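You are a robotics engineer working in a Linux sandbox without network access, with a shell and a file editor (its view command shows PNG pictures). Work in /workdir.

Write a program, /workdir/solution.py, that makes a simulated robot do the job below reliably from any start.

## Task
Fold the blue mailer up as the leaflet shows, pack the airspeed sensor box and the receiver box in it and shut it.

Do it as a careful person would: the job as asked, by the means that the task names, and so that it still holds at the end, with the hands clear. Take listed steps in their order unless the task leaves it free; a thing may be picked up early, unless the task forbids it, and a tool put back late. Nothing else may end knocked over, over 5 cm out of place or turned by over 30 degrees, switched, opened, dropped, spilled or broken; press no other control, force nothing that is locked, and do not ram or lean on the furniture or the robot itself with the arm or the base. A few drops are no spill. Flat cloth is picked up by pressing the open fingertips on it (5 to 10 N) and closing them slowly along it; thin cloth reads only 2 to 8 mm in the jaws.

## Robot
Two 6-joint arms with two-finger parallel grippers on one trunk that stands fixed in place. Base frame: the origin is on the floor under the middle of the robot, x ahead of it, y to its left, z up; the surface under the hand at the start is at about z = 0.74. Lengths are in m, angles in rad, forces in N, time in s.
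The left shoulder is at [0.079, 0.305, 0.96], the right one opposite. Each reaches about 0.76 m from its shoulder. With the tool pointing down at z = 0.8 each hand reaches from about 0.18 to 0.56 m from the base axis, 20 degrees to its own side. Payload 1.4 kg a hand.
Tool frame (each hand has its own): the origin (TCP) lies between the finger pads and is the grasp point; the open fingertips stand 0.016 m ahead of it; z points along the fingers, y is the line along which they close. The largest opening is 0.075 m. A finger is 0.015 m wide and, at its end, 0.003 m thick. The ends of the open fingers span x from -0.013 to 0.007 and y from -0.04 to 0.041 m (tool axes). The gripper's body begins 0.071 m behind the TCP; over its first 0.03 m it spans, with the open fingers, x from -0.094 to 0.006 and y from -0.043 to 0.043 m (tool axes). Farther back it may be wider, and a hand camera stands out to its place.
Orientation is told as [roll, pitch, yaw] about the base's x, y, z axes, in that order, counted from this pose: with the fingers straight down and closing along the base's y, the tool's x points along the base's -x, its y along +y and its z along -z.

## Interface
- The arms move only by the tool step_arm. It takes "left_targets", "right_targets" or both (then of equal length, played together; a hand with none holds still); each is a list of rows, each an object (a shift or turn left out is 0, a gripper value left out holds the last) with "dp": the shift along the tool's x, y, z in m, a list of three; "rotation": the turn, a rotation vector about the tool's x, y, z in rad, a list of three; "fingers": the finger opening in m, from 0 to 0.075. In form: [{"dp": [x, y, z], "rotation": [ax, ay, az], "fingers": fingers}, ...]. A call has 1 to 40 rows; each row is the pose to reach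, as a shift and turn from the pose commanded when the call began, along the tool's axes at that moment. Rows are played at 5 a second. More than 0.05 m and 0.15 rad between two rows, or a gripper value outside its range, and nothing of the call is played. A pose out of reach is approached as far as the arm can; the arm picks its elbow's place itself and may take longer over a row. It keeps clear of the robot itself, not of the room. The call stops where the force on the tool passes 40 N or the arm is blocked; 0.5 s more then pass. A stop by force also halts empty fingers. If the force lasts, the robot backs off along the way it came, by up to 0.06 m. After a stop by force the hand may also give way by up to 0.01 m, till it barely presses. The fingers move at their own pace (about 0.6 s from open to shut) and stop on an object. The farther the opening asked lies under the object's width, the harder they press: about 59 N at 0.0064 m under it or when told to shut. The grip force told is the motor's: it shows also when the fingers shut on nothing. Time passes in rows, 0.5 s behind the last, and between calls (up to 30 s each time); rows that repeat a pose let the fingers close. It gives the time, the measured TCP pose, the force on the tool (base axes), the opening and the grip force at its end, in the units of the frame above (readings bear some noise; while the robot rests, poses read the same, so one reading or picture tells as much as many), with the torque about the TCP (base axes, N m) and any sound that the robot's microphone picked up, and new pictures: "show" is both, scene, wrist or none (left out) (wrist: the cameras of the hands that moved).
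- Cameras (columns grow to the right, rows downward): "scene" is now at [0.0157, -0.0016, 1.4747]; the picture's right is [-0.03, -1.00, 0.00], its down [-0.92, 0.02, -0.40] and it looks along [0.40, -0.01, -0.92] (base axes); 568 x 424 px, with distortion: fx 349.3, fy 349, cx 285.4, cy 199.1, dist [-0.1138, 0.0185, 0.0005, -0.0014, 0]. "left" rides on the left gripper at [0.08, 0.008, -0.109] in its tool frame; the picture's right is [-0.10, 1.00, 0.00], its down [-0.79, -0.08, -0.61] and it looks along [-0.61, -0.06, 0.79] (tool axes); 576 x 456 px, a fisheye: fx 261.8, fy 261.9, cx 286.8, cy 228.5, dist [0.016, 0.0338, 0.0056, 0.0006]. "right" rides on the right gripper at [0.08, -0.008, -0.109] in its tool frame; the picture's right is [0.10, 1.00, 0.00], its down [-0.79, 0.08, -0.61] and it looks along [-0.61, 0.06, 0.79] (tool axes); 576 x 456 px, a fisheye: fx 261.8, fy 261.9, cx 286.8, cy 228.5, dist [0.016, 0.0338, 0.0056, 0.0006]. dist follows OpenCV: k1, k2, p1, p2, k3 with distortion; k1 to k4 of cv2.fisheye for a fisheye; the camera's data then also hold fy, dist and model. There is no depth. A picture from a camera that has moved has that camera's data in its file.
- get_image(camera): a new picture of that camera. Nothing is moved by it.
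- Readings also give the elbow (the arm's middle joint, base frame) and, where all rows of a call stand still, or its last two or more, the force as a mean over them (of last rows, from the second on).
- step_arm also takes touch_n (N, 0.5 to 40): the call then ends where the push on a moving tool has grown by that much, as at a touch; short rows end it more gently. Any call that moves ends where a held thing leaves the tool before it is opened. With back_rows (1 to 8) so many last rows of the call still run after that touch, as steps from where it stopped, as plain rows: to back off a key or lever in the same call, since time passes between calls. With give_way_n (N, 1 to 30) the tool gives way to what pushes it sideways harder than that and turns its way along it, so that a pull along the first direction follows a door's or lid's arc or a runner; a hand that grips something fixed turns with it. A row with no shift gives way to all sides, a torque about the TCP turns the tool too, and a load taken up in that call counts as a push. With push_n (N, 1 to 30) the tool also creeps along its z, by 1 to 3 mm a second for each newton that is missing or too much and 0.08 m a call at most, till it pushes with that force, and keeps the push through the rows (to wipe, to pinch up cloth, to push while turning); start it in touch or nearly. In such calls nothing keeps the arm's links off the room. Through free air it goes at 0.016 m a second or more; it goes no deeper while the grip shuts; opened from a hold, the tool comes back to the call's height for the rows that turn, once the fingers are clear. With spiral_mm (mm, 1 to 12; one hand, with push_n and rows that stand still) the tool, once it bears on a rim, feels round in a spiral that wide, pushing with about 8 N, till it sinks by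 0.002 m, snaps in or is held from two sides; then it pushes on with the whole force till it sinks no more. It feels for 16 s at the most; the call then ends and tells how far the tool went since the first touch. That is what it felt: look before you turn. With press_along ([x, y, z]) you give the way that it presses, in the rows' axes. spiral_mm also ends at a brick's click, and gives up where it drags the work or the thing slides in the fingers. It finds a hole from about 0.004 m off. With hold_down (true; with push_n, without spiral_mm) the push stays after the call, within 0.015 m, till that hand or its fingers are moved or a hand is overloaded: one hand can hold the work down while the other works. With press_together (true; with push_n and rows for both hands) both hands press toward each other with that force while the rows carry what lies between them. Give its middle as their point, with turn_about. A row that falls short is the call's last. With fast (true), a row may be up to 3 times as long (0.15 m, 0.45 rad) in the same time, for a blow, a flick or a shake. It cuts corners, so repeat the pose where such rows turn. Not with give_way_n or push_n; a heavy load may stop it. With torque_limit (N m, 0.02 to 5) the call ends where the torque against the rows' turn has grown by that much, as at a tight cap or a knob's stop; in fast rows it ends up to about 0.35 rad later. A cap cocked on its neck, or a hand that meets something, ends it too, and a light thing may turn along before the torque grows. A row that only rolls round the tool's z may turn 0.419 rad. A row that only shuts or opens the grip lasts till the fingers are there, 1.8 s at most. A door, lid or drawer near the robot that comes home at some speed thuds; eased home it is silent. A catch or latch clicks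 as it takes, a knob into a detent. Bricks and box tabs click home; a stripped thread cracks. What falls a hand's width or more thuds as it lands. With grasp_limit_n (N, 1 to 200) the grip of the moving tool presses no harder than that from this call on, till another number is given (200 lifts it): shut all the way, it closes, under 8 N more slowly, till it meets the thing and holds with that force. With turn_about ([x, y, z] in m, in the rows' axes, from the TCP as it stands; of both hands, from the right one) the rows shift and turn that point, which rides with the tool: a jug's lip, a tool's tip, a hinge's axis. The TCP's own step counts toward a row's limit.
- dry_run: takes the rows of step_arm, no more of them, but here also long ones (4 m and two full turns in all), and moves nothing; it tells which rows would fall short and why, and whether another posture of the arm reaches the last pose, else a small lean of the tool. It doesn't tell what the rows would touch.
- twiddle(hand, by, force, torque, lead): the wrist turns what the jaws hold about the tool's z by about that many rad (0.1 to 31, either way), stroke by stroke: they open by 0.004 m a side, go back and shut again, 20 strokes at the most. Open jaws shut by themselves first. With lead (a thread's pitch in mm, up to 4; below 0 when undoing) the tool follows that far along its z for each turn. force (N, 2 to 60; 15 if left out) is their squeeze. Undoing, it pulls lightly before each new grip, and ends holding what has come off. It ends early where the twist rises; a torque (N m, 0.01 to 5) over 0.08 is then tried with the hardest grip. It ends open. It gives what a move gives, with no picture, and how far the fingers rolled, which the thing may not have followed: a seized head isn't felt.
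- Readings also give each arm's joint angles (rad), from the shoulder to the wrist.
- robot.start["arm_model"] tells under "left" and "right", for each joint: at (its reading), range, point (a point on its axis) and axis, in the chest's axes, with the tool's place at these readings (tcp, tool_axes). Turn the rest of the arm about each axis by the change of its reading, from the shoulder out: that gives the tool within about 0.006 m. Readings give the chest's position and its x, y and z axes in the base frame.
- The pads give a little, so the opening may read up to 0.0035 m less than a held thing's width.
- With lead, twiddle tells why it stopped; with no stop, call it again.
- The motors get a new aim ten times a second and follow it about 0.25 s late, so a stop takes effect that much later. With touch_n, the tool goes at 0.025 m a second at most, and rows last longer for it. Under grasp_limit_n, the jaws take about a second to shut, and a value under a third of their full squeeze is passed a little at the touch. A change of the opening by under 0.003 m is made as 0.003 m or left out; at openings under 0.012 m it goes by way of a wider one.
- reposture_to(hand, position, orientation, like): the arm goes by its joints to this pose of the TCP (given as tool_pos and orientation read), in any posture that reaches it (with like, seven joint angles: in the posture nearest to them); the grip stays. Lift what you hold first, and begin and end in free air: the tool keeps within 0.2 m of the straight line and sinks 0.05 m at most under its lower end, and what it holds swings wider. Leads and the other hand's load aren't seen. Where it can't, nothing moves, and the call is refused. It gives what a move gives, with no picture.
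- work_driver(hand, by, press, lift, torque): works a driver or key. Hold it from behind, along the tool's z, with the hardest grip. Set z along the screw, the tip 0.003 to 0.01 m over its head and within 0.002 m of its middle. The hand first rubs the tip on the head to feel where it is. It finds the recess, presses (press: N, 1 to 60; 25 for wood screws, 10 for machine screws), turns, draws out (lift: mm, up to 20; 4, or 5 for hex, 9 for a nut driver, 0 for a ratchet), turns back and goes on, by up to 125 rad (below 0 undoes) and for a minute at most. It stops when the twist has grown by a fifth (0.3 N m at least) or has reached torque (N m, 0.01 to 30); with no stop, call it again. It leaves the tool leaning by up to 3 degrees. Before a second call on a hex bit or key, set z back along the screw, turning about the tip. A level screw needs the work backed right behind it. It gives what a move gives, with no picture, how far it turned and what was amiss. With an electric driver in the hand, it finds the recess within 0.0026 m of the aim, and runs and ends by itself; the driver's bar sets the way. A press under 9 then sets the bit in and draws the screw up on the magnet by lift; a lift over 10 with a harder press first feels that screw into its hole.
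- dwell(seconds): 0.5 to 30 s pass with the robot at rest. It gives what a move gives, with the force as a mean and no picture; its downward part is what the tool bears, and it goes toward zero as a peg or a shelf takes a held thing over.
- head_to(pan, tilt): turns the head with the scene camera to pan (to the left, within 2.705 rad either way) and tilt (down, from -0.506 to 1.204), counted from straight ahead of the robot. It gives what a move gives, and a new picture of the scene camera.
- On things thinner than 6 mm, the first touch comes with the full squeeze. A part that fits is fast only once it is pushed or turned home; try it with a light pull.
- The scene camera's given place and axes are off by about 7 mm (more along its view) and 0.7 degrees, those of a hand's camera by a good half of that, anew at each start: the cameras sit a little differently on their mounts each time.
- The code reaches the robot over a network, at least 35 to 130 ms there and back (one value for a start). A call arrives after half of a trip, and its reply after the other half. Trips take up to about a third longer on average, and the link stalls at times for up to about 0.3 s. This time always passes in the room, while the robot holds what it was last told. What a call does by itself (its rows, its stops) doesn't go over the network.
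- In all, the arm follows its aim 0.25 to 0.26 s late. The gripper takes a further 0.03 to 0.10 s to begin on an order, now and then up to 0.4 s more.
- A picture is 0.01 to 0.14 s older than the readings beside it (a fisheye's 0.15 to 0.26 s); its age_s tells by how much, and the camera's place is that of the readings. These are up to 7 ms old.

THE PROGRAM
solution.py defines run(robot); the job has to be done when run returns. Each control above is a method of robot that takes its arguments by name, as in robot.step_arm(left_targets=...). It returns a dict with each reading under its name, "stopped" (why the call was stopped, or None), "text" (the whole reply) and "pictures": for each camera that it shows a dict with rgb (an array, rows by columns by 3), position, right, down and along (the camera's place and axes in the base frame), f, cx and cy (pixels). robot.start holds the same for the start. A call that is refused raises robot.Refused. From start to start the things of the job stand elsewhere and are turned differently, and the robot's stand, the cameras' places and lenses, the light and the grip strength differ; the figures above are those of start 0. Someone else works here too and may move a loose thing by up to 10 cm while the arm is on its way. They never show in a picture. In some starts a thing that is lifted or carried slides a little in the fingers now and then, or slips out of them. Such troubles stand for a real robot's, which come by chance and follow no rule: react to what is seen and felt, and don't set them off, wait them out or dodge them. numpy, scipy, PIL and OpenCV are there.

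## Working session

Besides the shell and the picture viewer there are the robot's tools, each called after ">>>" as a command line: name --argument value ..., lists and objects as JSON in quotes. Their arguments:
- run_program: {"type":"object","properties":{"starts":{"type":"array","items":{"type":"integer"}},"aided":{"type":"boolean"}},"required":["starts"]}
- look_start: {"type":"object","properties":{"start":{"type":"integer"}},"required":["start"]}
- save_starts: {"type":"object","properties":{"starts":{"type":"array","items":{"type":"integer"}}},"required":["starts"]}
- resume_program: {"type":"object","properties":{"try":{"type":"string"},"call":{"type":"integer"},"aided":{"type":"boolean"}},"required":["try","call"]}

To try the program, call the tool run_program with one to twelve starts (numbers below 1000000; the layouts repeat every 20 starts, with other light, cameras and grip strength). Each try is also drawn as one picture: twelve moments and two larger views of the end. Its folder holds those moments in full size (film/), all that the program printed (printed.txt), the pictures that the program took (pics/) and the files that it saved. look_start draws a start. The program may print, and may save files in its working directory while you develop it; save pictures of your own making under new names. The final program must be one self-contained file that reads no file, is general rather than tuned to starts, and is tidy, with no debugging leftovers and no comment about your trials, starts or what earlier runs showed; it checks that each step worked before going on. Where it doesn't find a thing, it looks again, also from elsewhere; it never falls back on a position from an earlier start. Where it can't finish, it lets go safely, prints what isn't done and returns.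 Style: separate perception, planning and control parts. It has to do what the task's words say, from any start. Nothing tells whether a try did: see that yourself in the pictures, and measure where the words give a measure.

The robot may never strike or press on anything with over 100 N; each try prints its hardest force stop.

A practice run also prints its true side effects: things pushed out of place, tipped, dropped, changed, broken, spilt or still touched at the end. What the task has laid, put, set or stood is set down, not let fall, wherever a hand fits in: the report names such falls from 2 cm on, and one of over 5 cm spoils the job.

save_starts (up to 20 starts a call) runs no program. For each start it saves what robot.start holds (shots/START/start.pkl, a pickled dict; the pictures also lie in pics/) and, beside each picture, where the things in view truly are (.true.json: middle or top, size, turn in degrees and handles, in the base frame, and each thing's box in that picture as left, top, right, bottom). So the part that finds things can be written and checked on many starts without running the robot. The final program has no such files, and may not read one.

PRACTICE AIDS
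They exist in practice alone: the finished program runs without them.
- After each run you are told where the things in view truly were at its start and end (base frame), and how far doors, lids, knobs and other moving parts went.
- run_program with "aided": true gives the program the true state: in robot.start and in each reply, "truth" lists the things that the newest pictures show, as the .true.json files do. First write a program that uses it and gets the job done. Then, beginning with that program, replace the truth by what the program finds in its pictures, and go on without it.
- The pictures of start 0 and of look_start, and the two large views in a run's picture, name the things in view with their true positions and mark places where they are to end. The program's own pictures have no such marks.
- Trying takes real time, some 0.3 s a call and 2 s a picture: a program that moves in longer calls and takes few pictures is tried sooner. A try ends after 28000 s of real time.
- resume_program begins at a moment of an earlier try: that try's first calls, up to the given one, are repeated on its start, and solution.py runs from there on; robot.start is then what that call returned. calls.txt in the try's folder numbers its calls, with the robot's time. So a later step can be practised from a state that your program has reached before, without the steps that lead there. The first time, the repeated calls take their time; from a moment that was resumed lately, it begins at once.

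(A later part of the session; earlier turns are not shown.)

```bash
cd /workdir && cat src/p6_job.py
```

```text
# ----------------------------------------------------------------------------------------
# The job: moves that the steps are made of
# ----------------------------------------------------------------------------------------

def named(hand, **angles):
    """Angles or ranges by crease, with the side panels taken on that hand's side."""
    return {name if name in PANELS else f"{hand} {name.replace('_', ' ')}": value for name, value in angles.items()}


class Bench:
    """Keeps track of the mailer and the boxes, and moves the hands among them."""

    def __init__(self, robot):
        self.arms = Arms(robot)
        self.items = [Item("airspeed sensor box", "white", vec(76, 48, 19)), Item("receiver box", "yellow", vec(64, 42, 18))]
        self.mailer = self.clear = None
        self.holder = None      # the hand that presses the mailer down, while one does
        self.grip = None        # where the wing is pinched, while it is
        self.doubts = {}        # creases that may have moved since the last look, and their ranges

    # Moving

    def placed(self, hand, aims):
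        return [each.for_hand(hand).moved(self.mailer.pose) for each in aims]

    def move(self, hand, *aims, **options):
        """Plays aims that were planned in the mailer frame."""
        self.arms.play({hand: self.placed(hand, aims)}, **options)

    def lift(self, hand, height):
        here = self.arms[hand].aim
        self.arms.play({hand: [here.shifted(0, 0, 0), here.shifted(0, 0, height)]}, stride=25, rest=0)

    def withdraw(self, *hands, lookout=LOOKOUT):
        """From free air to the places that the mailer is looked at from."""
        x, y, yaw = self.mailer.place
        stand = flat_frame(np.clip(x, 390, 450), np.clip(y, -130, 130), np.clip(yaw, -10, 10))
        self.arms.play({hand: [lookout.for_hand(hand).moved(stand)] for hand in hands}, rest=3)
        for hand in hands:
            if self.arms[hand].adrift:
                self.arms.resync(hand)

    def back_off(self, hand):
        """Lets go and draws the fingers out of wherever they are."""
        arm = self.arms[hand]
        self.grip = None
        if arm.opening - arm.aim.opening > 30:
            with suppress(Trouble):
                self.arms.play({hand: arm.aim.shifted(0, 0, GRASP_HEIGHT + CARD - arm.aim.point[2]).landing()}, stride=15)
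        if arm.opening < 70:
            with suppress(Trouble):
                here = arm.aim.shifted(*arm.miss).opened(min(arm.opening + 20, 75) if arm.opening > 1 else 0)
                self.arms.play({hand: [here]}, rest=4, grasp_limit_n=200)
        if arm.aim.point[2] < 135 or arm.opening < 70:
            for _ in range(2):
                with suppress(Trouble):
                    self.arms.play({hand: [arm.aim.backed(45)]}, stride=20, rest=0)
            with suppress(Trouble):
                self.lift(hand, max(110 - arm.aim.point[2], 0))

    def hold(self, hand, press):
        """Presses the mailer down with one hand."""
        over = press.shifted(0, 0, 60 if self.mailer["front"] < 20 else 100)
        if self.wings_in():
            self.move(hand, over.shifted(-45, 0, 10), rest=0)
        self.hover(hand, over)
        self.holder = hand
        self.move(hand, press.shifted(0, 0, 25), rest=0)
        self.move(hand, *replace(press, point=press.point + 2 * Z).landing(), rest=2)
        if self.arms[hand].miss[2] > 10:
            raise Trouble("something is under the finger that holds the mailer")

    def let_go(self, height=105):
        hand, self.holder = self.holder, None
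        self.lift(hand, height)
        if self.wings_in():
            self.arms.play({hand: [self.arms[hand].aim.shifted(-45, 0, 5)]}, rest=0)

    def is_flat(self):
        return self.mailer["back"] < 15

    def wings_in(self):
        return self.mailer["left wing"] + self.mailer["right wing"] > 60

    # Looking

    def views(self, hands=HANDS):
        return [View(self.arms, hand, self.arms.picture(hand)) for hand in hands]

    def expect(self, hand, **changes):
        """Notes where creases should now stand: the likeliest angle, the least and the most."""
        changes = named(hand, **changes)
        self.mailer = self.mailer.folded({name: angles[0] for name, angles in changes.items()})
        self.doubts.update({name: angles[1:] for name, angles in changes.items()})

    def look(self, views):
        """Updates the mailer and returns how far it is from where it was."""
        before, lift = self.mailer.place, 0.2 if self.grip is None else 2
        found, share = follow_mailer(views, self.mailer, self.doubts, lift)
        if share < 0.35:
            found, share = search_mailer(views, self.mailer, self.doubts, lift)
        if share < 0.3:
            raise Trouble("the mailer is not to be made out")
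        shift = norm((found.place - before) * [1, 1, 2])
        if len(views) == 1 and shift < 6:
            found = replace(found, place=(found.place + before) / 2)
        self.mailer, self.doubts = found, {}
        return shift

    def glance(self, hand, most=30):
        """Makes sure with one camera that the mailer is about where it was."""
        shift = self.look(self.views([hand]))
        if shift > most:
            raise Trouble("the mailer has moved")
        return shift

    def hover(self, hand, *aims):
        """Brings a hand over its work, following the mailer if that has shifted a little."""
        for _ in range(3):
            self.move(hand, *aims, rest=3)
            if self.glance(hand) < 8:
                return
            aims = aims[-1:]
        raise Trouble("the mailer does not keep its place")

    def look_round(self):
        """Views from the lookouts and from elsewhere."""
        views = []
        for lookout in OTHER_LOOKOUTS + [LOOKOUT]:
            self.withdraw(*HANDS, lookout=lookout)
            views += self.views()
        return views

    def take_stock(self):
        """Brings both hands clear and finds out how things stand."""
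        if self.holder:
            self.withdraw(OTHER[self.holder])
            self.let_go()
        views = []
        if not self.is_flat():
            self.withdraw(*HANDS)
            with suppress(Trouble):
                self.withdraw(*HANDS, lookout=SIDE_LOOKOUT)
                views = self.views()
        self.withdraw(*HANDS)
        views += self.views()
        try:
            self.look(views)
        except Trouble:
            self.look(self.look_round())
        lost = [item for item in self.items if not item.packed and (item.place is None or has_left(views, item))]
        if lost:
            views = self.look_round()
        for item in lost:
            if not self.sight_packed(item, views):
                with suppress(Trouble):
                    item.place = find_item(views, item, self.clear, self.mailer)

    # The boxes

    def sight(self, item, hand):
        """Finds a box that is near a hand and returns how far it is from where it was thought to be."""
        before, item.place = item.place, None
        item.place = find_item(self.views([hand]), item, TABLE.around(before, 130) & self.clear)
        return norm(item.place[:2] - before[:2])

    def sight_packed(self, item, views):
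        item.place = find_packed(views, item, self.mailer)
        item.packed = item.place is not None
        return item.packed

    def pick(self, item):
        """Takes a box and returns the hand that holds it."""
        hand = choose_hand(self.arms, item.place)
        if not hand:
            raise Trouble(f"the {item} is out of reach")
        arm = self.arms[hand]
        if not self.is_flat():
            self.move(hand, beside_mailer(item.place[0] - self.mailer.place[0]).opened(75), rest=0)
        self.arms.play({hand: [grasp(hand, item.place, 75).opened(75)]}, rest=3)
        if self.sight(item, hand) > 25:
            raise Trouble(f"the {item} has moved")
        jaws = grasp(hand, item.place, GRASP_HEIGHT).opened(item.size[1] + 20)
        self.arms.play({hand: [jaws.shifted(0, 0, 30), *jaws.landing()]}, rest=2)
        if arm.miss[2] > 7 or self.sight(item, hand) > 10:
            raise Trouble(f"the {item} is not between the fingers")
        self.arms.play({hand: [jaws.opened(0)]}, rest=4, grasp_limit_n=10)
        self.check_grip(hand, item)
        return hand

    def check_grip(self, hand, item):
        if abs(self.arms[hand].opening - item.size[1]) > 6:
            item.place = None
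            raise Trouble(f"the {item} is not in the jaws")

    def carry(self, hand, item, way):
        """Takes the held box straight up and along a way."""
        here = self.arms[hand].aim
        item.place = None
        self.arms.play({hand: [here.shifted(0, 0, way[0].point[2] - here.point[2]), *way]}, stride=22, rest=3, holding=True)
        self.check_grip(hand, item)

    def set_down(self, hand, item, jaws, clearance):
        """Lowers the held box till it rests, and lets go of it."""
        arm, (*above, jaws) = self.arms[hand], jaws.pushing(0, 0, -1).landing()
        self.arms.play({hand: above[:2]}, stride=20, rest=3, holding=True)
        if arm.miss[2] < 5:
            self.arms.play({hand: [*above[2:], jaws]}, stride=20, rest=2, holding=True)
        self.check_grip(hand, item)
        self.arms.play({hand: [arm.aim.shifted(0, 0, arm.miss[2]).opened(item.size[1] + clearance)]}, rest=2, grasp_limit_n=200)
        self.lift(hand, 100)
        item.place = grasped_place(jaws)


# ----------------------------------------------------------------------------------------
# The job: its steps and their order
# ----------------------------------------------------------------------------------------

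MOST_TRIES = 4


class Job(Bench):
    """Does whatever the state of the mailer and the boxes calls for next."""

    def __init__(self, robot):
        super().__init__(robot)
        self.flat_place = self.work_place = None
        self.latched = []       # the sides whose tabs have clicked home
        self.strained = set()   # the walls that have been pulled askew by their ears
        self.tries = Counter()

    # Getting ready

    def survey(self):
        """Finds everything on the table and calibrates the arms on the flat blank."""
        views = []
        for pose in SURVEY:
            self.arms.play({hand: [pose.for_hand(hand)] for hand in HANDS}, rest=3)
            views += self.views()
        for hand in HANDS:
            fit_mount([view for view in views if view.arm is self.arms[hand]])
        blank, share = find_blank(views)
        for arm in self.arms.arm.values():
            if share < 0.7:
                arm.calibrate(0 * arm.errors)
            arm.restate()
        if share < 0.7:
            raise Trouble("the blank is not to be made out")
        for item in self.items:
            item.place = find_item(views, item)
        self.mailer, self.clear = blank, find_clear_table(views, blank, self.items)
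        self.flat_place, self.work_place = choose_places(self.clear)
        self.feel_table()

    def press_blank(self, goal):
        """Sets a fingertip of each hand on the flat blank and returns their ways to a place."""
        paths = {hand: [each.for_hand(hand) for each in dragging(self.mailer.place * flip, goal * flip, self.is_flat())]
                 for hand, flip in zip(HANDS, (vec(1, 1, 1), vec(1, -1, -1)))}
        self.arms.play({hand: [path[0].shifted(0, 0, 50)] for hand, path in paths.items()}, rest=0)
        self.arms.play({hand: path[0].pushing(0, 0, -6).landing() for hand, path in paths.items()}, rest=2)
        return paths

    def feel_table(self):
        """Takes the fingertips' height from a touch."""
        paths = self.press_blank(self.mailer.place)
        for arm in self.arms.arm.values():
            arm.sag += np.clip(arm.miss[2] - 1.2, -5, 5)
            arm.calibrate(arm.errors)
            arm.restate()
        self.arms.play({hand: [path[0].shifted(0, 0, 70)] for hand, path in paths.items()}, rest=0)

    def set_aside(self, item):
        spot = self.better_spot(item)
        hand = self.pick(item)
        jaws = grasp(hand, spot, GRASP_HEIGHT)
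        self.carry(hand, item, [jaws.shifted(0, 0, 24)])
        self.set_down(hand, item, jaws, 20)
        self.leave_box(hand)

    def leave_box(self, hand):
        if not self.is_flat():
            self.move(hand, beside_mailer(-20).opened(75), rest=0)

    def drag_mailer(self):
        goal = self.right_place()
        self.arms.play({hand: path + [path[-1], path[-1].pushing(0, 0, -3), path[-1].shifted(0, 0, 10), path[-1].shifted(0, 0, 70)]
                        for hand, path in self.press_blank(goal).items()}, rest=0)
        self.mailer = replace(self.mailer, place=self.mailer.place + 0.85 * (goal - self.mailer.place))

    def shift_mailer(self):
        """Slides the mailer back to its place by its front wall."""
        jaws = astride_front_wall(self.mailer["front"])
        hand = HANDS[int(self.mailer.place[1] < 4 * self.mailer.place[2])]
        self.withdraw(OTHER[hand], lookout=OTHER_LOOKOUTS[-1])
        self.hover(hand, jaws.backed(75).shifted(-20, 40, 0).opened(45), jaws.backed(60).opened(45))
        self.move(hand, jaws.opened(45), stride=20)
        self.move(hand, jaws, rest=4)
        self.mailer = replace(self.mailer, place=self.work_place)
        self.move(hand, jaws.pushing(0, 0, -0.5), stride=12, rest=3, holding=True)
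        self.move(hand, jaws.opened(30), rest=3)
        self.move(hand, jaws.opened(30).backed(70), rest=0)

    # The back and front walls

    def pry(self, hand, pry):
        self.hover(hand, pry.hover().shifted(0, 0, 40), pry.hover())
        self.move(hand, *pry.touch(), rest=0)
        _, out, height = self.arms[hand].miss @ self.mailer.pose[:3, :3] * [1, SIGN[hand], 1]
        self.move(hand, *pry.lift(out, height), rest=3)

    def pry_wing(self):
        self.hold("right", HOLD_LID)
        self.pry("left", PRY_WING)
        self.expect("left", wing=(11, -3, 35))

    def take_wing(self):
        """Pinches the lid's left wing."""
        back, lid, wing = (self.mailer[name] for name in ("back", "lid", "left wing"))
        if back < 15:
            self.hover("left", scooping_wing(147, 50))
            self.move("left", *scooping_wing(144, 1, 0.5).landing(), rest=0)
            self.move("left", scooping_wing(119, 1, 0.5), stride=10)
            self.move("left", on_wing(0, 42, 119, -1, 4, 24, 12), on_wing(0, 42, 109, -1, 14, 24, 12), stride=8)
            self.move("left", on_wing(0, 42, z=7, opening=14), on_wing(0, 42), stride=4, rest=4)
        else:
            jaws = on_wing(back, wing, opening=45, lid=lid)
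            self.move("left", aim(20, 220, 130, 0, 40, 0, 45), jaws.backed(65), jaws, stride=20)
            self.move("left", jaws.opened(0), rest=4)
        if not 1.2 < self.arms["left"].opening < 4:
            raise Trouble("the wing is not in the jaws")
        self.grip = GRIP_X + self.arms["left"].miss @ self.mailer.pose[:3, 0] + 3
< truncated lines 334-356 >
...*(tilting(grip, *angles) for angles in ((60, 35, 10), (45, 45, 11), (34, 50, 12))), holding=True)
        self.let_go(70)
        self.move("left", tilting(grip, 17, 58, 14), tilting(grip, 0, 64, 15).shifted(4, 0, -3), holding=True)
        self.expect("left", front=(34, 0, 50), back=(58, 45, 80), lid=(6, -5, 20))

    def fold_back_wall(self):
        self.raise_back_wall()
        if self.mailer["front"] < 20:
            self.tilt_floor()
        self.withdraw("right")
        self.glance("right", most=45)
        grip = self.grip
        self.hold("right", HOLD_SIDE_FLAP)
        path = ((70, 14, 0), (82, 12, 2), (95, 7, 5), (108, 2, 5), (120, -3, 5), (132, -5, 5))
        ways = [self.mailer.pose[:3, :3] @ turn(-back * Y) @ Z for back, _, _ in path]
        self.arms.track("left", self.placed("left", [carrying_wing(grip, back, wing, 1, down) for back, wing, down in path]),
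                        3, [np.outer(way, way) for way in ways], holding=True)
        self.move("left", carrying_wing(grip, 143, -5, 1, 10), holding=True)
        self.arms.wait(30)
        last = carrying_wing(grip, 88, -3, 0)
        self.move("left", carrying_wing(grip, 122, -5, 0.5), carrying_wing(grip, 104, -5, 0.2), last, holding=True)
        self.move("left", last.opened(50), rest=3)
        self.grip = None
        self.move("left", last.opened(50).backed(45), aim(20, 200, 130, 0, 40, 0, 50), rest=0)
        self.expect("left", back=(84, 30, 95), lid=(0, -10, 45), wing=(2, -10, 25), front=(self.mailer["front"], 0, 90))

    def fold_front_wall(self, hand="right"):
        self.hold(OTHER[hand], HOLD_FLOOR_BACK)
        self.glance(hand, most=12)
        front = self.mailer["front"]
        start = at_front_edge(front, 18, gap=12)
        self.move(hand, aim(-110, 100, 100, 90, -10, 15), start.shifted(0, 0, 40), start)
        self.arms.track(hand, self.placed(hand, [
            at_front_edge(front, 18), *(at_front_edge(angle, depth) for angle, depth in ((50, 15), (68, 12)) if angle > front + 5),
            on_front_wall(80, pitch=40), *map(on_front_wall, (92, 104, 116, 128, 138)), on_front_wall(142, 2.5)]), 4)
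        self.arms.wait(30)
        self.move(hand, on_front_wall(120, 0.4), on_front_wall(95, 0.2), on_front_wall(70, 0))
        self.lift(hand, 60)
        self.expect(hand, front=(84, 0, 95), back=(self.mailer["back"], 55, 95))

    # The sides

    def fold_ears(self, hand):
        self.hold(OTHER[hand], HOLD_FLOOR)
        self.glance(hand, most=12)
        self.move(hand, BESIDE_EARS, rest=0)
        for wall in self.open_ears(hand):
            fold, leave = folding_ear(wall, self.mailer[wall])
            self.move(hand, *fold[:3], rest=2)
            self.move(hand, *fold[3:6], stride=12, rest=0)
            self.move(hand, *fold[6:], stride=12)
            self.arms.wait(25)
            self.move(hand, *leave, stride=20)
            self.expect(hand, **{wall: (75, 50, 95), wall + "_ear": (96, -10, 120)})
            self.strained.add(wall)
        self.move(hand, BESIDE_EARS, rest=0)

    def straighten_walls(self, hand):
        self.hold(OTHER[hand], HOLD_FLOOR)
        self.glance(hand, most=12)
        self.move(hand, BESIDE_EARS, rest=0)
        for wall in self.leaning_walls():
            self.move(hand, *straightening(wall), stride=20)
            self.expect(hand, **{wall: (84, 50, 95)})
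            self.strained.discard(wall)
        self.move(hand, BESIDE_EARS, rest=0)

    def fold_side(self, hand):
        """Raises a side's outer wall, rolls its inner wall over the ears and presses its tabs home."""
        self.hold(OTHER[hand], HOLD_FLOOR)
        self.glance(hand, most=12)
        for _ in range(3):
            if self.mailer[hand + " outer"] < 15 and self.bend(hand) < 8:
                self.pry(hand, PRY_SIDE)
                self.expect(hand, inner=(15, -3, 45), top=(2, 0, 6))
                self.glance(hand)
        self.arms.play({self.holder: [self.arms[self.holder].aim.pushing(0, 0, -13)]}, rest=0)
        stands = self.mailer[hand + " outer"] > 84
        if not stands:
            self.roll_side(hand)
        if self.latch_side(hand) or stands:
            self.latched.append(hand)
            self.mailer = self.mailer.folded(named(hand, top=80, inner=99, back_ear=90, front_ear=90))
            self.expect(hand, outer=(90, 40, 95))
        else:
            self.expect(hand, outer=(48, -3, 95), top=(50, 0, 85), inner=(64, -3, 110))
        if len(self.latched) < 2:
            self.expect(hand, front=(88, 60, 95), back=(88, 60, 95))
        else:
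            self.mailer = self.mailer.folded(dict(front=89.5, back=89.5))

    def roll_side(self, hand):
        outer, bend = self.mailer[hand + " outer"], self.bend(hand)
        if outer < 15:
            self.move(hand, scooping_side(240, 45), scooping_side(238, 8))
            self.move(hand, scooping_side(234, 1, 2), scooping_side(214, 1, 2), scooping_side(207, 10), under_side(20, 6, 18), stride=12)
            self.move(hand, *raising_side(20), stride=20)
        elif bend < 70:
            start = under_side(outer, 8, bend - 8)
            self.move(hand, start.shifted(0, 45, 30), start.shifted(0, 30, -5), start, *raising_side(outer), stride=20)
        else:
            start = round_side(outer, 18, bend - 18, 38)
            wide = start.shifted(0, 0, 10).opened(min(start.opening + 22, 75))
            self.move(hand, wide.backed(70), wide, start, round_side((outer + 87) / 2, 18, bend - 18, 38), stride=20)
        for step in rolling_side(bend - 15):
            self.move(hand, step, stride=20, rest=0)
        self.move(hand, astride_side(30, 26, 83, 3), astride_side(17, 28, 82, 3), stride=10, rest=2)

    def latch_side(self, hand):
        """Squeezes a rolled side and pushes it down; tells whether its tabs clicked."""
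        arm, clicks = self.arms[hand], self.arms.clicks
        self.arms.play({self.holder: [self.arms[self.holder].aim.shifted(0, 0, 7)]})
        if arm.aim.point[2] > 63:
            self.move(hand, astride_side(95, 40, 84), astride_side(17, 40, 84), stride=20)
        for pinch in (30, 200, 200):
            self.move(hand, astride_side(17, 0, 88), rest=9, grasp_limit_n=pinch)
            if arm.opening < 10.5:
                break
            self.move(hand, astride_side(14, 24, 84, 2), rest=3)
        for pinch in (5, 8, 5):
            self.move(hand, astride_side(17, 14), astride_side(36, 14), stride=8, rest=2, grasp_limit_n=200)
            self.move(hand, astride_side(36, 0), rest=6)
            self.move(hand, astride_side(36, 0), rest=3, grasp_limit_n=pinch)
            for down in range(2 * pinch - 2, 2 * pinch + 14, 3):
                self.move(hand, astride_side(36, 0, down=down), rest=2)
                if self.arms.clicks > clicks or arm.miss[2] < -18:
                    break
            self.move(hand, astride_side(36 + arm.miss[2], 0), rest=1)
            if self.arms.clicks > clicks:
                break
        if self.arms.clicks == clicks:
            self.move(self.holder, *HOLD_FLOOR.landing()[-2:])
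        self.move(hand, astride_side(arm.aim.point[2], 30), rest=3, grasp_limit_n=200)
        self.move(hand, astride_side(95, 30))
        return self.arms.clicks > clicks

    # Packing and shutting

    def fold_wing(self, hand):
        self.hold(OTHER[hand], HOLD_FLOOR_FRONT)
        self.glance(hand, most=12)
        near, rub, fold, leave = folding_wing(self.mailer[hand + " wing"])
        self.move(hand, *near)
        self.arms.track(hand, self.placed(hand, rub), 4, np.outer(X, X))
        self.move(hand, *fold)
        self.arms.wait(15)
        self.move(hand, *leave, rest=0)
        self.expect(hand, wing=(98, -5, 125), lid=(-2, -20, 20))

    def pack(self, item):
        if item.place is None:
            raise Trouble(f"the {item} is not to be seen")
        passage, (entry, over, jaws) = beside_mailer(item.place[0] - self.mailer.place[0]), packing()
        side = hand = self.pick(item)
        for other in self.items:
            if other.packed:
                side = HANDS[int(apply(inv(self.mailer.pose), [*other.place[:2], 0])[1] > 0)]
        self.carry(hand, item, self.placed(hand, [passage, entry]))
        self.glance(hand, most=60)
        self.carry(hand, item, self.placed(side, over))
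        self.set_down(hand, item, *self.placed(side, [jaws]), 7)
        self.sight_packed(item, self.views([hand]))
        self.arms.play({hand: [self.arms[hand].aim.shifted(-70, 0, 15)]}, rest=0)

    def fold_tuck(self):
        hand, tuck = HANDS[int(self.mailer.place[1] < 0)], self.mailer["tuck"]
        jaws = on_tuck(tuck, self.mailer["lid"], 40)
        self.move(hand, aim(0, 170, 260, 90, 0, 45, 40), jaws.backed(60), jaws)
        self.move(hand, jaws.opened(0), rest=4)
        self.move(hand, *(on_tuck(angle, lid, down=4) for angle, lid in ((20, 2), (45, 5), (65, 8), (82, 9)) if angle > tuck))
        self.arms.wait(10)
        self.move(hand, on_tuck(50, 4, down=1))
        self.move(hand, on_tuck(50, 4, 40), rest=3)
        self.move(hand, on_tuck(50, 4, 40).backed(70), rest=0)
        self.expect(hand, tuck=(40, -5, 80), lid=(0, -15, 20))

    def shut_lid(self):
        hand, lid = HANDS[int(self.mailer.place[1] < 0)], self.mailer["lid"]
        if lid < 60:
            near, shut = shutting(lid, self.mailer["tuck"])
        else:
            near, shut = [on_lid(lid, 5, 40, gap=70), on_lid(lid, 5, 40, gap=10)], [on_lid(90, 10, 40, 3), on_lid(90, 10, 40, 8)]
        self.move(hand, *near)
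        self.move(hand, *shut, rest=3)
        self.move(hand, on_lid(90, 10, 40), on_lid(90, 10, 40, gap=60), rest=0)
        self.expect(hand, lid=(91, -8, 95), tuck=(88, 20, 110))

    # How things stand

    def right_place(self):
        """Where the next step needs the mailer."""
        if self.mailer["back"] >= 62:
            return self.work_place
        return self.flat_place if self.is_flat() else self.flat_place + [35, 0, 0]

    def is_in_place(self):
        return (abs(self.mailer.place - self.right_place()) < ((9, 15, 4) if self.is_flat() else (14, 25, 7))).all()

    def better_spot(self, item):
        """Where to set a box that is in the way of the next steps; None if it is not, or if there is no room."""
        needed = wanted = work_zone(self.work_place)
        if self.is_flat():
            needed = wanted = wanted | flat_zone(self.flat_place)
            if not self.is_in_place():
                needed = drag_zone(self.mailer.place, self.flat_place)
        if item.place is None or len(self.latched) == 2 or not (TABLE.cover([item.corners(item.place, margin=-5)]) & needed).any():
            return None
        others = [other.corners(other.place) for other in self.items if other is not item and other.place is not None]
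        clear = self.clear & ~TABLE.cover([*others, *self.mailer.faces()], 4)
        spot = choose_spot(self.arms, item, clear, needed | wanted)
        return choose_spot(self.arms, item, clear, needed) if spot is None else spot

    def open_ears(self, hand):
        flat_side = self.mailer[hand + " outer"] < 15
        return [wall for wall in ("back", "front") if flat_side and self.mailer[f"{hand} {wall} ear"] < 80]

    def leaning_walls(self):
        return [wall for wall in ("back", "front") if wall in self.strained or self.mailer[wall] < 80]

    def bend(self, hand):
        """How far a side's inner wall is turned against its outer wall."""
        return self.mailer[hand + " top"] + self.mailer[hand + " inner"]

    def open_steps(self):
        """The steps that are still needed, in their order, each with its arguments."""
        if self.mailer is None:
            yield self.survey,
            return
        mailer = self.mailer
        self.latched = [hand for hand in self.latched if mailer[hand + " outer"] > 80]
        for item in self.items:
            if self.tries[self.title(self.set_aside, item)] < MOST_TRIES and self.better_spot(item) is not None:
                yield self.set_aside, item
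        if not self.is_in_place() and mailer["lid"] < 60:
            yield self.drag_mailer if mailer["front"] < 62 else self.shift_mailer,
        if self.is_flat() and mailer["left wing"] < 7:
            yield self.pry_wing,
        if mailer["back"] < 62 or mailer["front"] < 20:
            yield self.fold_back_wall,
        if mailer["front"] < 62:
            yield self.fold_front_wall,
        for hand in HANDS[::-1]:
            if self.open_ears(hand):
                yield self.fold_ears, hand
        flat_sides = [hand for hand in HANDS if mailer[hand + " outer"] < 15]
        if self.leaning_walls() and flat_sides and self.tries[self.title(self.straighten_walls, flat_sides[0])] < 2:
            yield self.straighten_walls, flat_sides[0]
        for hand in HANDS:
            if hand not in self.latched:
                yield self.fold_side, hand
        for hand in HANDS:
            if mailer[hand + " wing"] < 87 and not any(item.packed for item in self.items):
                yield self.fold_wing, hand
        for item in self.items:
            if not item.packed:
                yield self.pack, item
        if mailer["tuck"] < 30:
            yield self.fold_tuck,
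        if mailer["lid"] < 87:
            yield self.shut_lid,

    @staticmethod
    def title(step, *arguments):
        return " ".join([step.__name__.replace("_", " "), *(f"({each})" for each in arguments)])

    def attempt(self, step, *arguments):
        """Does a step, gets clear if it goes wrong, and looks at what came of it."""
        title = self.title(step, *arguments)
        self.tries[title] += 1
        if self.tries[title] > (2 * MOST_TRIES if step in (self.drag_mailer, self.shift_mailer) else MOST_TRIES):
            raise Trouble(f"{title} does not succeed")
        try:
            step(*arguments)
        except Trouble as trouble:
            print(f"{title}: {trouble}")
            for hand in HANDS:
                if hand != self.holder:
                    self.back_off(hand)
            self.doubt_all()
        if self.mailer is not None:
            self.take_stock()

    def doubt_all(self):
        """Any crease that is not locked may have moved."""
        if len(self.latched) < 2:
            self.doubts.update(front=(-3, 95), back=(-3, 95))
        self.doubts.update(lid=(-20, 95), tuck=(-5, 110))
        for hand in HANDS:
            self.doubts.update(named(hand, wing=(-8, 120)))
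            if hand not in self.latched and self.mailer and self.mailer["front"] > 60:
                self.doubts.update(named(hand, back_ear=(-10, 120), front_ear=(-10, 120),
                                         outer=(-3, 95), top=(0, 85), inner=(-3, 110)))


def run(robot):
    job = Job(robot)
    try:
        while step := next(job.open_steps(), None):
            job.attempt(*step)
    except Trouble as trouble:
        for hand in HANDS:
            job.back_off(hand)
        print(f"Gave up: {trouble}.")
```

```bash
cd /workdir && cat src/p5_plans.py
```

```text
# ----------------------------------------------------------------------------------------
# Planning: the use of the table
# ----------------------------------------------------------------------------------------

GRASP_PITCH, GRASP_HEIGHT = 27.0, 5.0
WORK_X, WING_YAW, GRIP_X = 409.0, 5.0, 188.0


def choose_places(clear):
    """Where the blank is to lie while its wing is picked up, and where it is to be folded."""
    x, y = TABLE.cells[:, 0, 0], TABLE.cells[0, :, 1]
    lane = y[largest_patch(clear[(x > 340) & (x < 470)].mean(0, keepdims=True) > 0.75)[0]]
    middle = min(lane.max() - 320, max(lane.min() + 290, 0))
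    depth = x[clear[:, np.abs(y - middle - 20) < 90].mean(1) > 0.8]
    ahead = min(max(depth.min() + 40, 268), depth.max() - 296)
    return vec(np.clip(ahead, 250, 290), middle, WING_YAW), vec(WORK_X, middle, 0)


def drag_zone(start, goal):
    """The cells that the flat blank passes over."""
    return TABLE.cover([face for t in np.linspace(-0.05, 1.15, 13)
                        for face in Mailer(start + t * (goal - start)).faces()], 10)


def flat_zone(place):
    """The cells that the flat blank and the hand at its wing need."""
    return TABLE.cover([apply(flat_frame(*place), block(*bounds, 0, 0))
                        for bounds in ((-130, 298, -152, 152), (140, 250, 0, 215), (-70, 70, -238, 238))])


def work_zone(place):
    """The cells that the mailer and the hands low beside it need while it is folded."""
    return TABLE.cover([apply(flat_frame(*place), block(*bounds, 0, 0))
                        for bounds in ((-150, 90, -238, 238), (-70, 60, -310, 310))])


def grasp(hand, place, height):
    """The aim, in the table frame, that takes a box across its long sides."""
    yaw = (-SIGN[hand] * place[2] + 88) % 180 - 88
    return aim(-9, 0, height, 0, 0, GRASP_PITCH).moved(flat_frame(*place[:2], -SIGN[hand] * yaw))


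def grasped_place(jaws):
    """The place of the box that is held at such an aim."""
    along = -jaws.attitude[:2, 0] / norm(jaws.attitude[:2, 0])
    return np.r_[jaws.point[:2] + 9 * along, np.degrees(np.arctan2(along[1], along[0]))]


def choose_hand(arms, place, lean=12):
    """The nearer of the hands that can take a box there, or None."""
    hands = HANDS if place[1] > 0 else HANDS[::-1]
    return next((hand for hand in hands if arms[hand].reaches(grasp(hand, place, 3), lean)), None)


def choose_spot(arms, item, clear, zone):
    """The nearest place on the clear table and out of the zone that a box can be set down at."""
    hand, spots = choose_hand(arms, item.place), []
    for yaw in (0, -90 * SIGN.get(hand, 0)):
        def fitting(cells, margins):
            size = np.int32((item.size[:2] + margins) / TABLE.STEP) | 1
            return cv2.erode(cells.astype(np.uint8), np.ones(size[::-1] if yaw else size, np.uint8)) > 0

        spots += [(norm(cell - item.place[:2]) + abs(yaw) / 3, *cell, yaw)
                  for cell in TABLE.cells[fitting(clear, (24, 36)) & fitting(~zone, (6, 6))]]
    for _, *spot in sorted(spots)[::5]:
        if hand and spot[0] > 230 and arms[hand].reaches(grasp(hand, spot, 3)):
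            return np.array(spot)
    return None


# ----------------------------------------------------------------------------------------
# Planning: motions of the left hand in the mailer frame
# ----------------------------------------------------------------------------------------

SURVEY = [aim(*pose, opening=75) for pose in (
    (330, 170, 220, 0, 10, 15), (400, 190, 200, 45, 0, 25), (430, 150, 160, 90, 0, 25),
    (350, 115, 110, 90, -20, 30), (380, 130, 90, 20, 30, 10), (430, 140, 100, 10, 55, 10),
    (370, 130, 80, -15, 55, 10), (390, 110, 100, 0, 0, 27), (430, 220, 130, 0, 15, 0),
    (300, 230, 170, 20, 20, 25))]
LOOKOUT = aim(-70, 165, 140, 45, 10, 25, opening=75)
SIDE_LOOKOUT = aim(52, 190, 142, 0, 45, -2, opening=75)
BESIDE_EARS = aim(0, 190, 100, 20, 42, 10)
OTHER_LOOKOUTS = [aim(*pose, opening=75) for pose in (
    (-75, 110, 165, 15, 0, 15), (-20, 270, 170, 20, 10, 15), (70, 280, 150, 0, 10, 20), (-60, 250, 190, 60, 10, 25))]

# Where one hand presses the mailer down while the other works.
HOLD_LID = aim(170, 50, CARD, 90, -12, 25).pushing(0, 0, -18)
HOLD_FLAT_FLOOR = aim(0, 50, CARD, 90, -8, 33).pushing(0, 0, -14)
HOLD_FRONT_WALL = aim(-84, 45, CARD, 90, -14, 25).pushing(0, 0, -14)
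HOLD_SIDE_FLAP = aim(0, 185, CARD, 0, 15, 0).pushing(0, 0, -14)
HOLD_FLOOR_BACK = aim(18, 36, CARD, 90, -10, 34).pushing(0, 0, -24)
HOLD_FLOOR = aim(5, 42, CARD, 90, -10, 22).pushing(0, 0, -22)
HOLD_FLOOR_FRONT = aim(-10, 35, CARD, 90, -8, 12).pushing(0, 0, -20)


def crease_force(angle, length, lever):
    """The push on a panel that holds its crease at that angle."""
    return 0.75 * length * np.radians(min(angle, 11 + 0.445 * (angle - 11))) / lever


def on_panel(name, angles, point, push, lean, at, opening=0.0):
    """An aim at a point of the flat blank, folded by the angles, pushing the way that its panel folds."""
    placed = panel_frames(angles)[name]
    return Aim(apply(placed, point), attitude(*lean), opening, push * placed[:3, 2], vec(*at))


def dragging(start, goal, flat):
    """Aims in the table frame that press a fingertip on the mailer and take it from place to place."""
    count = 1 + int(max(abs(goal - start) / [25, 25, 10]))
    spot = (95, 75, CARD) if flat else (0, 180, CARD)
    points = [apply(flat_frame(*place), spot) for place in np.linspace(start, goal, count + 1)]
    way = (points[-1] - points[-2]) / (norm(points[-1] - points[-2]) + 0.5)
    points.append(points[-1] + (8 + 0.08 * norm(points[-1] - points[0])) * way)
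    return [Aim(point, attitude(0, 12, np.interp(point[0], [320, 560], [0, 25])), force=4.8 * way - 6 * Z)
            for point in points]


@dataclass
class Pry:
    """Lifts a flat flap by its cut edge: the outer finger pushes it towards its crease and up."""
    x: float
    edge: float
    length: float
    top: float
    push: float
    opening: float
    last_roll: float

    def at(self, out, height, inward=0, up=0):
        roll = np.interp(-out, [4, 30], [5, self.last_roll])
        return Aim(vec(self.x, self.edge + out, height), attitude(0, roll, 0), self.opening,
                   vec(0, -inward, up), vec(0, self.opening / 2, FINGER_END))

    def hover(self):
        return self.at(12, 30)

    def touch(self):
        return [self.at(*values) for values in (
            (12, 12), (9, 4), (8, 0, 0, -2), (8, 0, 0, -3), (0, 0, 4, -3), (0, 0, 6, -4),
            (0, 0, self.push, -4), (0, 0, self.push, -4))]

    def lift(self, out, height):
        """From where the finger has met the edge."""
        path = []
        for angle in np.linspace(0, self.top, 2 + int(np.radians(self.top) * self.length / 9))[1:]:
            cos, sin = cos_sin(angle)
            end = out + self.length * (cos - 1), height + self.length * sin
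            path.append(self.at(*end, self.push * cos, 1.7 - 0.6 * self.push * sin))
        return path + [self.at(end[0] + 4, end[1]), self.at(16, end[1]), self.at(16, end[1] + 25)]


PRY_WING = Pry(x=186, edge=WING_END, length=54, top=38, push=8, opening=75, last_roll=5)
PRY_SIDE = Pry(x=-6, edge=INNER_END, length=62, top=62, push=10, opening=50, last_roll=24)


def on_wing(back, wing, y=109, z=CARD / 2, yaw=14, opening=0.0, finger=0.0, lid=0.0):
    """The jaws about the lid's wing; `finger` is the tool's y that is placed."""
    jaws = replace(aim(GRIP_X, y, z, yaw, 90, 0, opening), at=vec(0, finger, FINGER_END))
    return jaws.moved(panel_frames({"back": back, "lid": lid, "left wing": wing})["left wing"])


def scooping_wing(y, z, down=0):
    return replace(on_wing(0, 43, yaw=0, opening=24, finger=12), point=vec(GRIP_X, y, z)).pushing(0, 0, -down)


def carrying_wing(grip, back, wing, push=1.0, down=0.0):
    """The back wall is turned by way of the lid and its wing, pinched at x = grip.

    What a push downward does to the wall is taken off the push sideways.
    """
    cos, sin = cos_sin(back)
    force = push * crease_force(back, 180, WALL_HEIGHT)
    top = on_panel("back", {"back": back}, (LID_X, 100, CARD / 2), force, (), Z)
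    if down:
        top = top.pushing(-max(force + down * cos, 0) / sin, 0, -down)
    tool = frame(origin=(grip - GRIP_X) * vec(cos, 0, sin)) @ on_wing(back, wing).tool
    return replace(top, attitude=tool[:3, :3], at=apply(inv(tool), top.point))


def tilting(grip, front, back, wing):
    """The same with the front wall held on the table, so that the floor rises about it."""
    return carrying_wing(grip, back, wing, 0).moved(inv(panel_frames({"front": front})["front"]))


def at_front_edge(front, depth, gap=0):
    """Shut fingers against the front wall's edge, their end some depth under it."""
    force = 0 if gap else crease_force(front, 180, 63)
    edge = on_panel("front", {"front": front}, (-WALL_X - WALL_HEIGHT, 27, 0), force, (90, -22, 34), (3, 0, FINGER_END))
    return replace(edge, point=edge.point - (gap + 1, 0, depth), force=edge.force + (0 if gap else X))


def on_front_wall(front, push=1.0, pitch=46):
    return on_panel("front", {"front": front}, (-WALL_X - 52, 26, -2), push * crease_force(front, 180, 52),
                    (90, -22, pitch), (3, 0, FINGER_END))


def astride_front_wall(front):
    """The jaws about the front wall, from above."""
    return on_panel("front", {"front": front}, (-WALL_X - 42, 20, CARD / 2), 0, (90, front - 90, 22), FINGER_END * Z)


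def sweeping_side(angle, way):
    """The side of the fingertip that meets a panel that is swept over, by the panel's angle."""
    return -2.5 + way * np.interp(angle, [50, 120], [5.5, -5.5]), 0, FINGER_END


def on_ear(wall, wall_angle, ear, yaw, height, push=1.0, gap=0, roll=62):
    way = 1 if wall == "back" else -1
    return on_panel(f"left {wall} ear", {wall: wall_angle, f"left {wall} ear": ear},
                    (way * (WALL_X + height), EAR_Y + 41, -gap), push * crease_force(ear, 57, 41),
                    (yaw, roll, 5), sweeping_side(ear, way))


def folding_ear(wall, wall_angle):
    """Aims beside the flat ear, then round to well past square, and back out.

    The finger pushes low and rises as it goes, so that the wall does not tip and ground the ear.
    """
    yaws = (-3, -3, -5, -8, -15, -24, -28, -30) if wall == "back" else (-5, -5, -5, -5, -5, -5, -5, -3)
    fold = [on_ear(wall, np.interp(ear, [90, 150], [wall_angle, 72]), ear, yaw, height, 1, 0 if ear else 20, roll)
            for ear, yaw, height, roll in zip((0, 15, 40, 65, 90, 112, 133, 157 if wall == "back" else 153), yaws,
                                              (11, 11, 13, 14, 15, 14, 13, 13), (48, 50, 55, 60, 62, 62, 62, 62))]
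    yaw = -25 if wall == "back" else -8
    leave = [on_ear(wall, 74, 122, yaw, 10, roll=60), on_ear(wall, 74, 100, yaw, 8, 0.5, roll=58),
             aim(0, 125, 18, yaw, 58, 5), aim(0, 175, 30, -5, 50, 5)]
    return [fold[0].shifted(0, 40, 12), fold[0].shifted(0, 20, 2)] + fold, leave


def straightening(wall):
    """Aims that push a leaning wall past upright, from its end."""
    way, yaw = (1, 4) if wall == "back" else (-1, -8)
    before, pushed, after = (
        on_panel(wall, {wall: angle}, (way * (WALL_X + 34), 82, -gap), push, (yaw, 66, 5), sweeping_side(0, way))
        for angle, gap, push in ((69, 12, 0), (97, 0, 1), (80, 8, 0)))
    return [before.shifted(0, 60, 20), before, pushed, after, after.shifted(0, 60, 20)]


SIDE_X = -20.0


def side_angles(outer, top, inner):
    return {"left outer": outer, "left top": top, "left inner": inner}


def scooping_side(y, z, down=0):
    return Aim(vec(0, y, z), attitude(0, 52, 15), 0, -down * Z, vec(3, 2, FINGER_END))


def under_side(outer, top, inner):
    """The inner finger lifts the side flap by the back of its inner wall, opening as it goes."""
    x, roll, pitch, opening = (np.interp(outer, (20, 42, 64, 84), values) for values in (
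        (0, 0.37 * SIDE_X, 0.73 * SIDE_X, SIDE_X), (52, 56, 58, 58), (15, 20, 22, 22), (0, 0, 30, 70)))
    return on_panel("left inner", side_angles(outer, top, inner), (x, INNER_Y + 42, -1),
                    0.7, (0, roll, pitch), (2, -opening / 2 - 1, FINGER_END), opening)


def round_side(outer, top, inner, height):
    """The inner finger rolls the inner wall over while the outer one backs the outer wall."""
    angles = side_angles(outer, top, inner)
    finger = on_panel("left inner", angles, (SIDE_X, INNER_Y + 42, -0.5), 0, (), Z)
    _, out, up = on_panel("left outer", angles, (0, SIDE_Y + height, 0), 0, (), Z).point - finger.point
    opening = np.hypot(out, up)
    return Aim(finger.point, attitude(0, np.degrees(np.arctan2(-up, out)), 19), opening,
               vec(0, -1, -1 - (inner > 80)), vec(2, -opening / 2, FINGER_END))


def raising_side(outer):
    return [under_side(*angles) for angles in ((42, 8, 20), (64, 9, 22), (84, 10, 24)) if angles[0] > outer]


def rolling_side(bend):
    return [round_side(87, top, inner, height) for top, inner, height in (
        (16, 48, 44), (18, 72, 40), (18, 95, 36), (20, 115, 32), (22, 128, 30)) if top + inner > bend]


def astride_side(z, opening, y=90, down=0):
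    return Aim(vec(SIDE_X, y, z), attitude(0, 0, 16), opening, -down * Z, vec(2, 0, FINGER_END))


def over_side(z, down=0):
    return Aim(vec(SIDE_X, 88, z), attitude(0, 0, 14), 0, -down * Z, vec(2, 0, FINGER_END))


def behind_wing(wing, push=1.0, gap=0, roll=65):
    """The fingertip behind the standing lid's wing; pushed back, the lid leans as far as it can."""
    yaw = np.interp(wing, (20, 45, 70, 92, 115, 135, 152), (0, -2, -7, -15, -24, -30, -34))
    lever, lid = np.interp(wing, (20, 70), (42, 35)), np.interp(wing, (80, 115), (-1, -5))
    return on_panel("left wing", {"back": 88.5, "lid": lid, "left wing": wing}, (184, WING_Y + lever, -gap),
                    push * max(crease_force(wing, 100, lever), 1.2), (yaw, roll, 5), sweeping_side(wing, 1))


def folding_wing(wing):
    """Aims to the back of the wing, over the side wall that it rubs on, round to well past square, and back out."""
    start = behind_wing(wing, 0, gap=16, roll=55)
    rub, fold = ([behind_wing(angle) for angle in angles if angle > wing + 5]
                 for angles in ((20, 34, 46, 58, 70, 80), (92, 115, 135, 152, 167)))
    leave = [behind_wing(*values) for values in ((135, 0.5), (105, 0.2), (80, 0))]
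    return [aim(10, 170, 140, 10, 55, 5), start.shifted(0, 28, 15), start], rub, fold, leave + [aim(-10, 150, 130, 0, 60, 5)]


def beside_mailer(x):
    return aim(min(x, 130), 250, 95, 0, 0, GRASP_PITCH)


def packing():
    """Aims that bring a box to the front wall, over it and between the wings, and the one that sets it down."""
    jaws = aim(-7, 27, CARD + GRASP_HEIGHT + 2, 0, -7, GRASP_PITCH)
    return jaws.shifted(-65, 150, 88), [jaws.shifted(-65, 0, 88), jaws.shifted(0, 0, 88)], jaws


def on_tuck(tuck, lid, opening=0.0, down=0):
    """The jaws about the tuck flap, from above its corner."""
    placed = panel_frames({"back": 89, "lid": lid, "tuck": tuck})["tuck"]
    return Aim(apply(placed, (TUCK_X + 42, 48, CARD / 2)), placed[:3, :3] @ turn(90 * Y) @ attitude(90, 0, 52),
               opening, -down * Z, (FINGER_END - 8) * Z)


def astride_lid(lid, tuck, lever, down, roll=None, opening=None, gap=0):
    """The near fingertip on the tuck flap; the far one as far from their crease on the lid, unless told."""
    frames = panel_frames({"back": 89.3, "lid": lid, "tuck": tuck})
    near = apply(frames["tuck"], (TUCK_X + lever, 10, -gap))
    ahead, _, up = apply(frames["lid"], (TUCK_X - lever, 10, -gap)) - near
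    if roll is None:
        roll, opening = np.degrees(np.arctan2(-up, ahead)), np.hypot(ahead, up)
    return Aim(near, attitude(90, roll, 32), opening, -down * Z, vec(2, -opening / 2, FINGER_END))


def on_lid(lid, roll, opening, down=0, gap=0):
    """The far fingertip on the lid."""
    point = apply(panel_frames({"back": 89.3, "lid": lid})["lid"], (TUCK_X - 45, 10, -gap))
    return Aim(point, attitude(90, roll, 32), opening, -down * Z, vec(2, opening / 2, FINGER_END))


def shutting(first_lid, first_tuck):
    """One quick move: the tuck flap is bent under, led in behind the front wall and the lid pressed home."""
    start = astride_lid(first_lid + 1, first_tuck, 50, 0, -8 - first_lid, 60, gap=8)
    bend = [astride_lid(first_lid + lid, tuck, 50, down, roll - first_lid, opening) for lid, tuck, down, roll, opening in (
        (1, 55, 0, 0, 60), (4, 75, 1.5, 4, 60), (8, 97, 2.5, 8, 60), (12, 120, 2.5, 14, 56)) if tuck > first_tuck]
    lead = [astride_lid(lid, 124, lever, down) for lid, lever, down in (
        (15, 48, 2.5), (30, 47, 2), (45, 46, 2), (57, 45, 2), (65, 45, 2)) if lid > first_lid + 12]
    press = [on_lid(*values) for values in (
        (67, -25, 46, 2), (70, -10, 52, 2), (78, 5, 52, 2), (88, 10, 40, 3), (90, 10, 40, 6))]
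    return [aim(-50, 90, 245, 90, -20, 35, 60), start.shifted(-10, 10, 20), start], bend + lead + press
```

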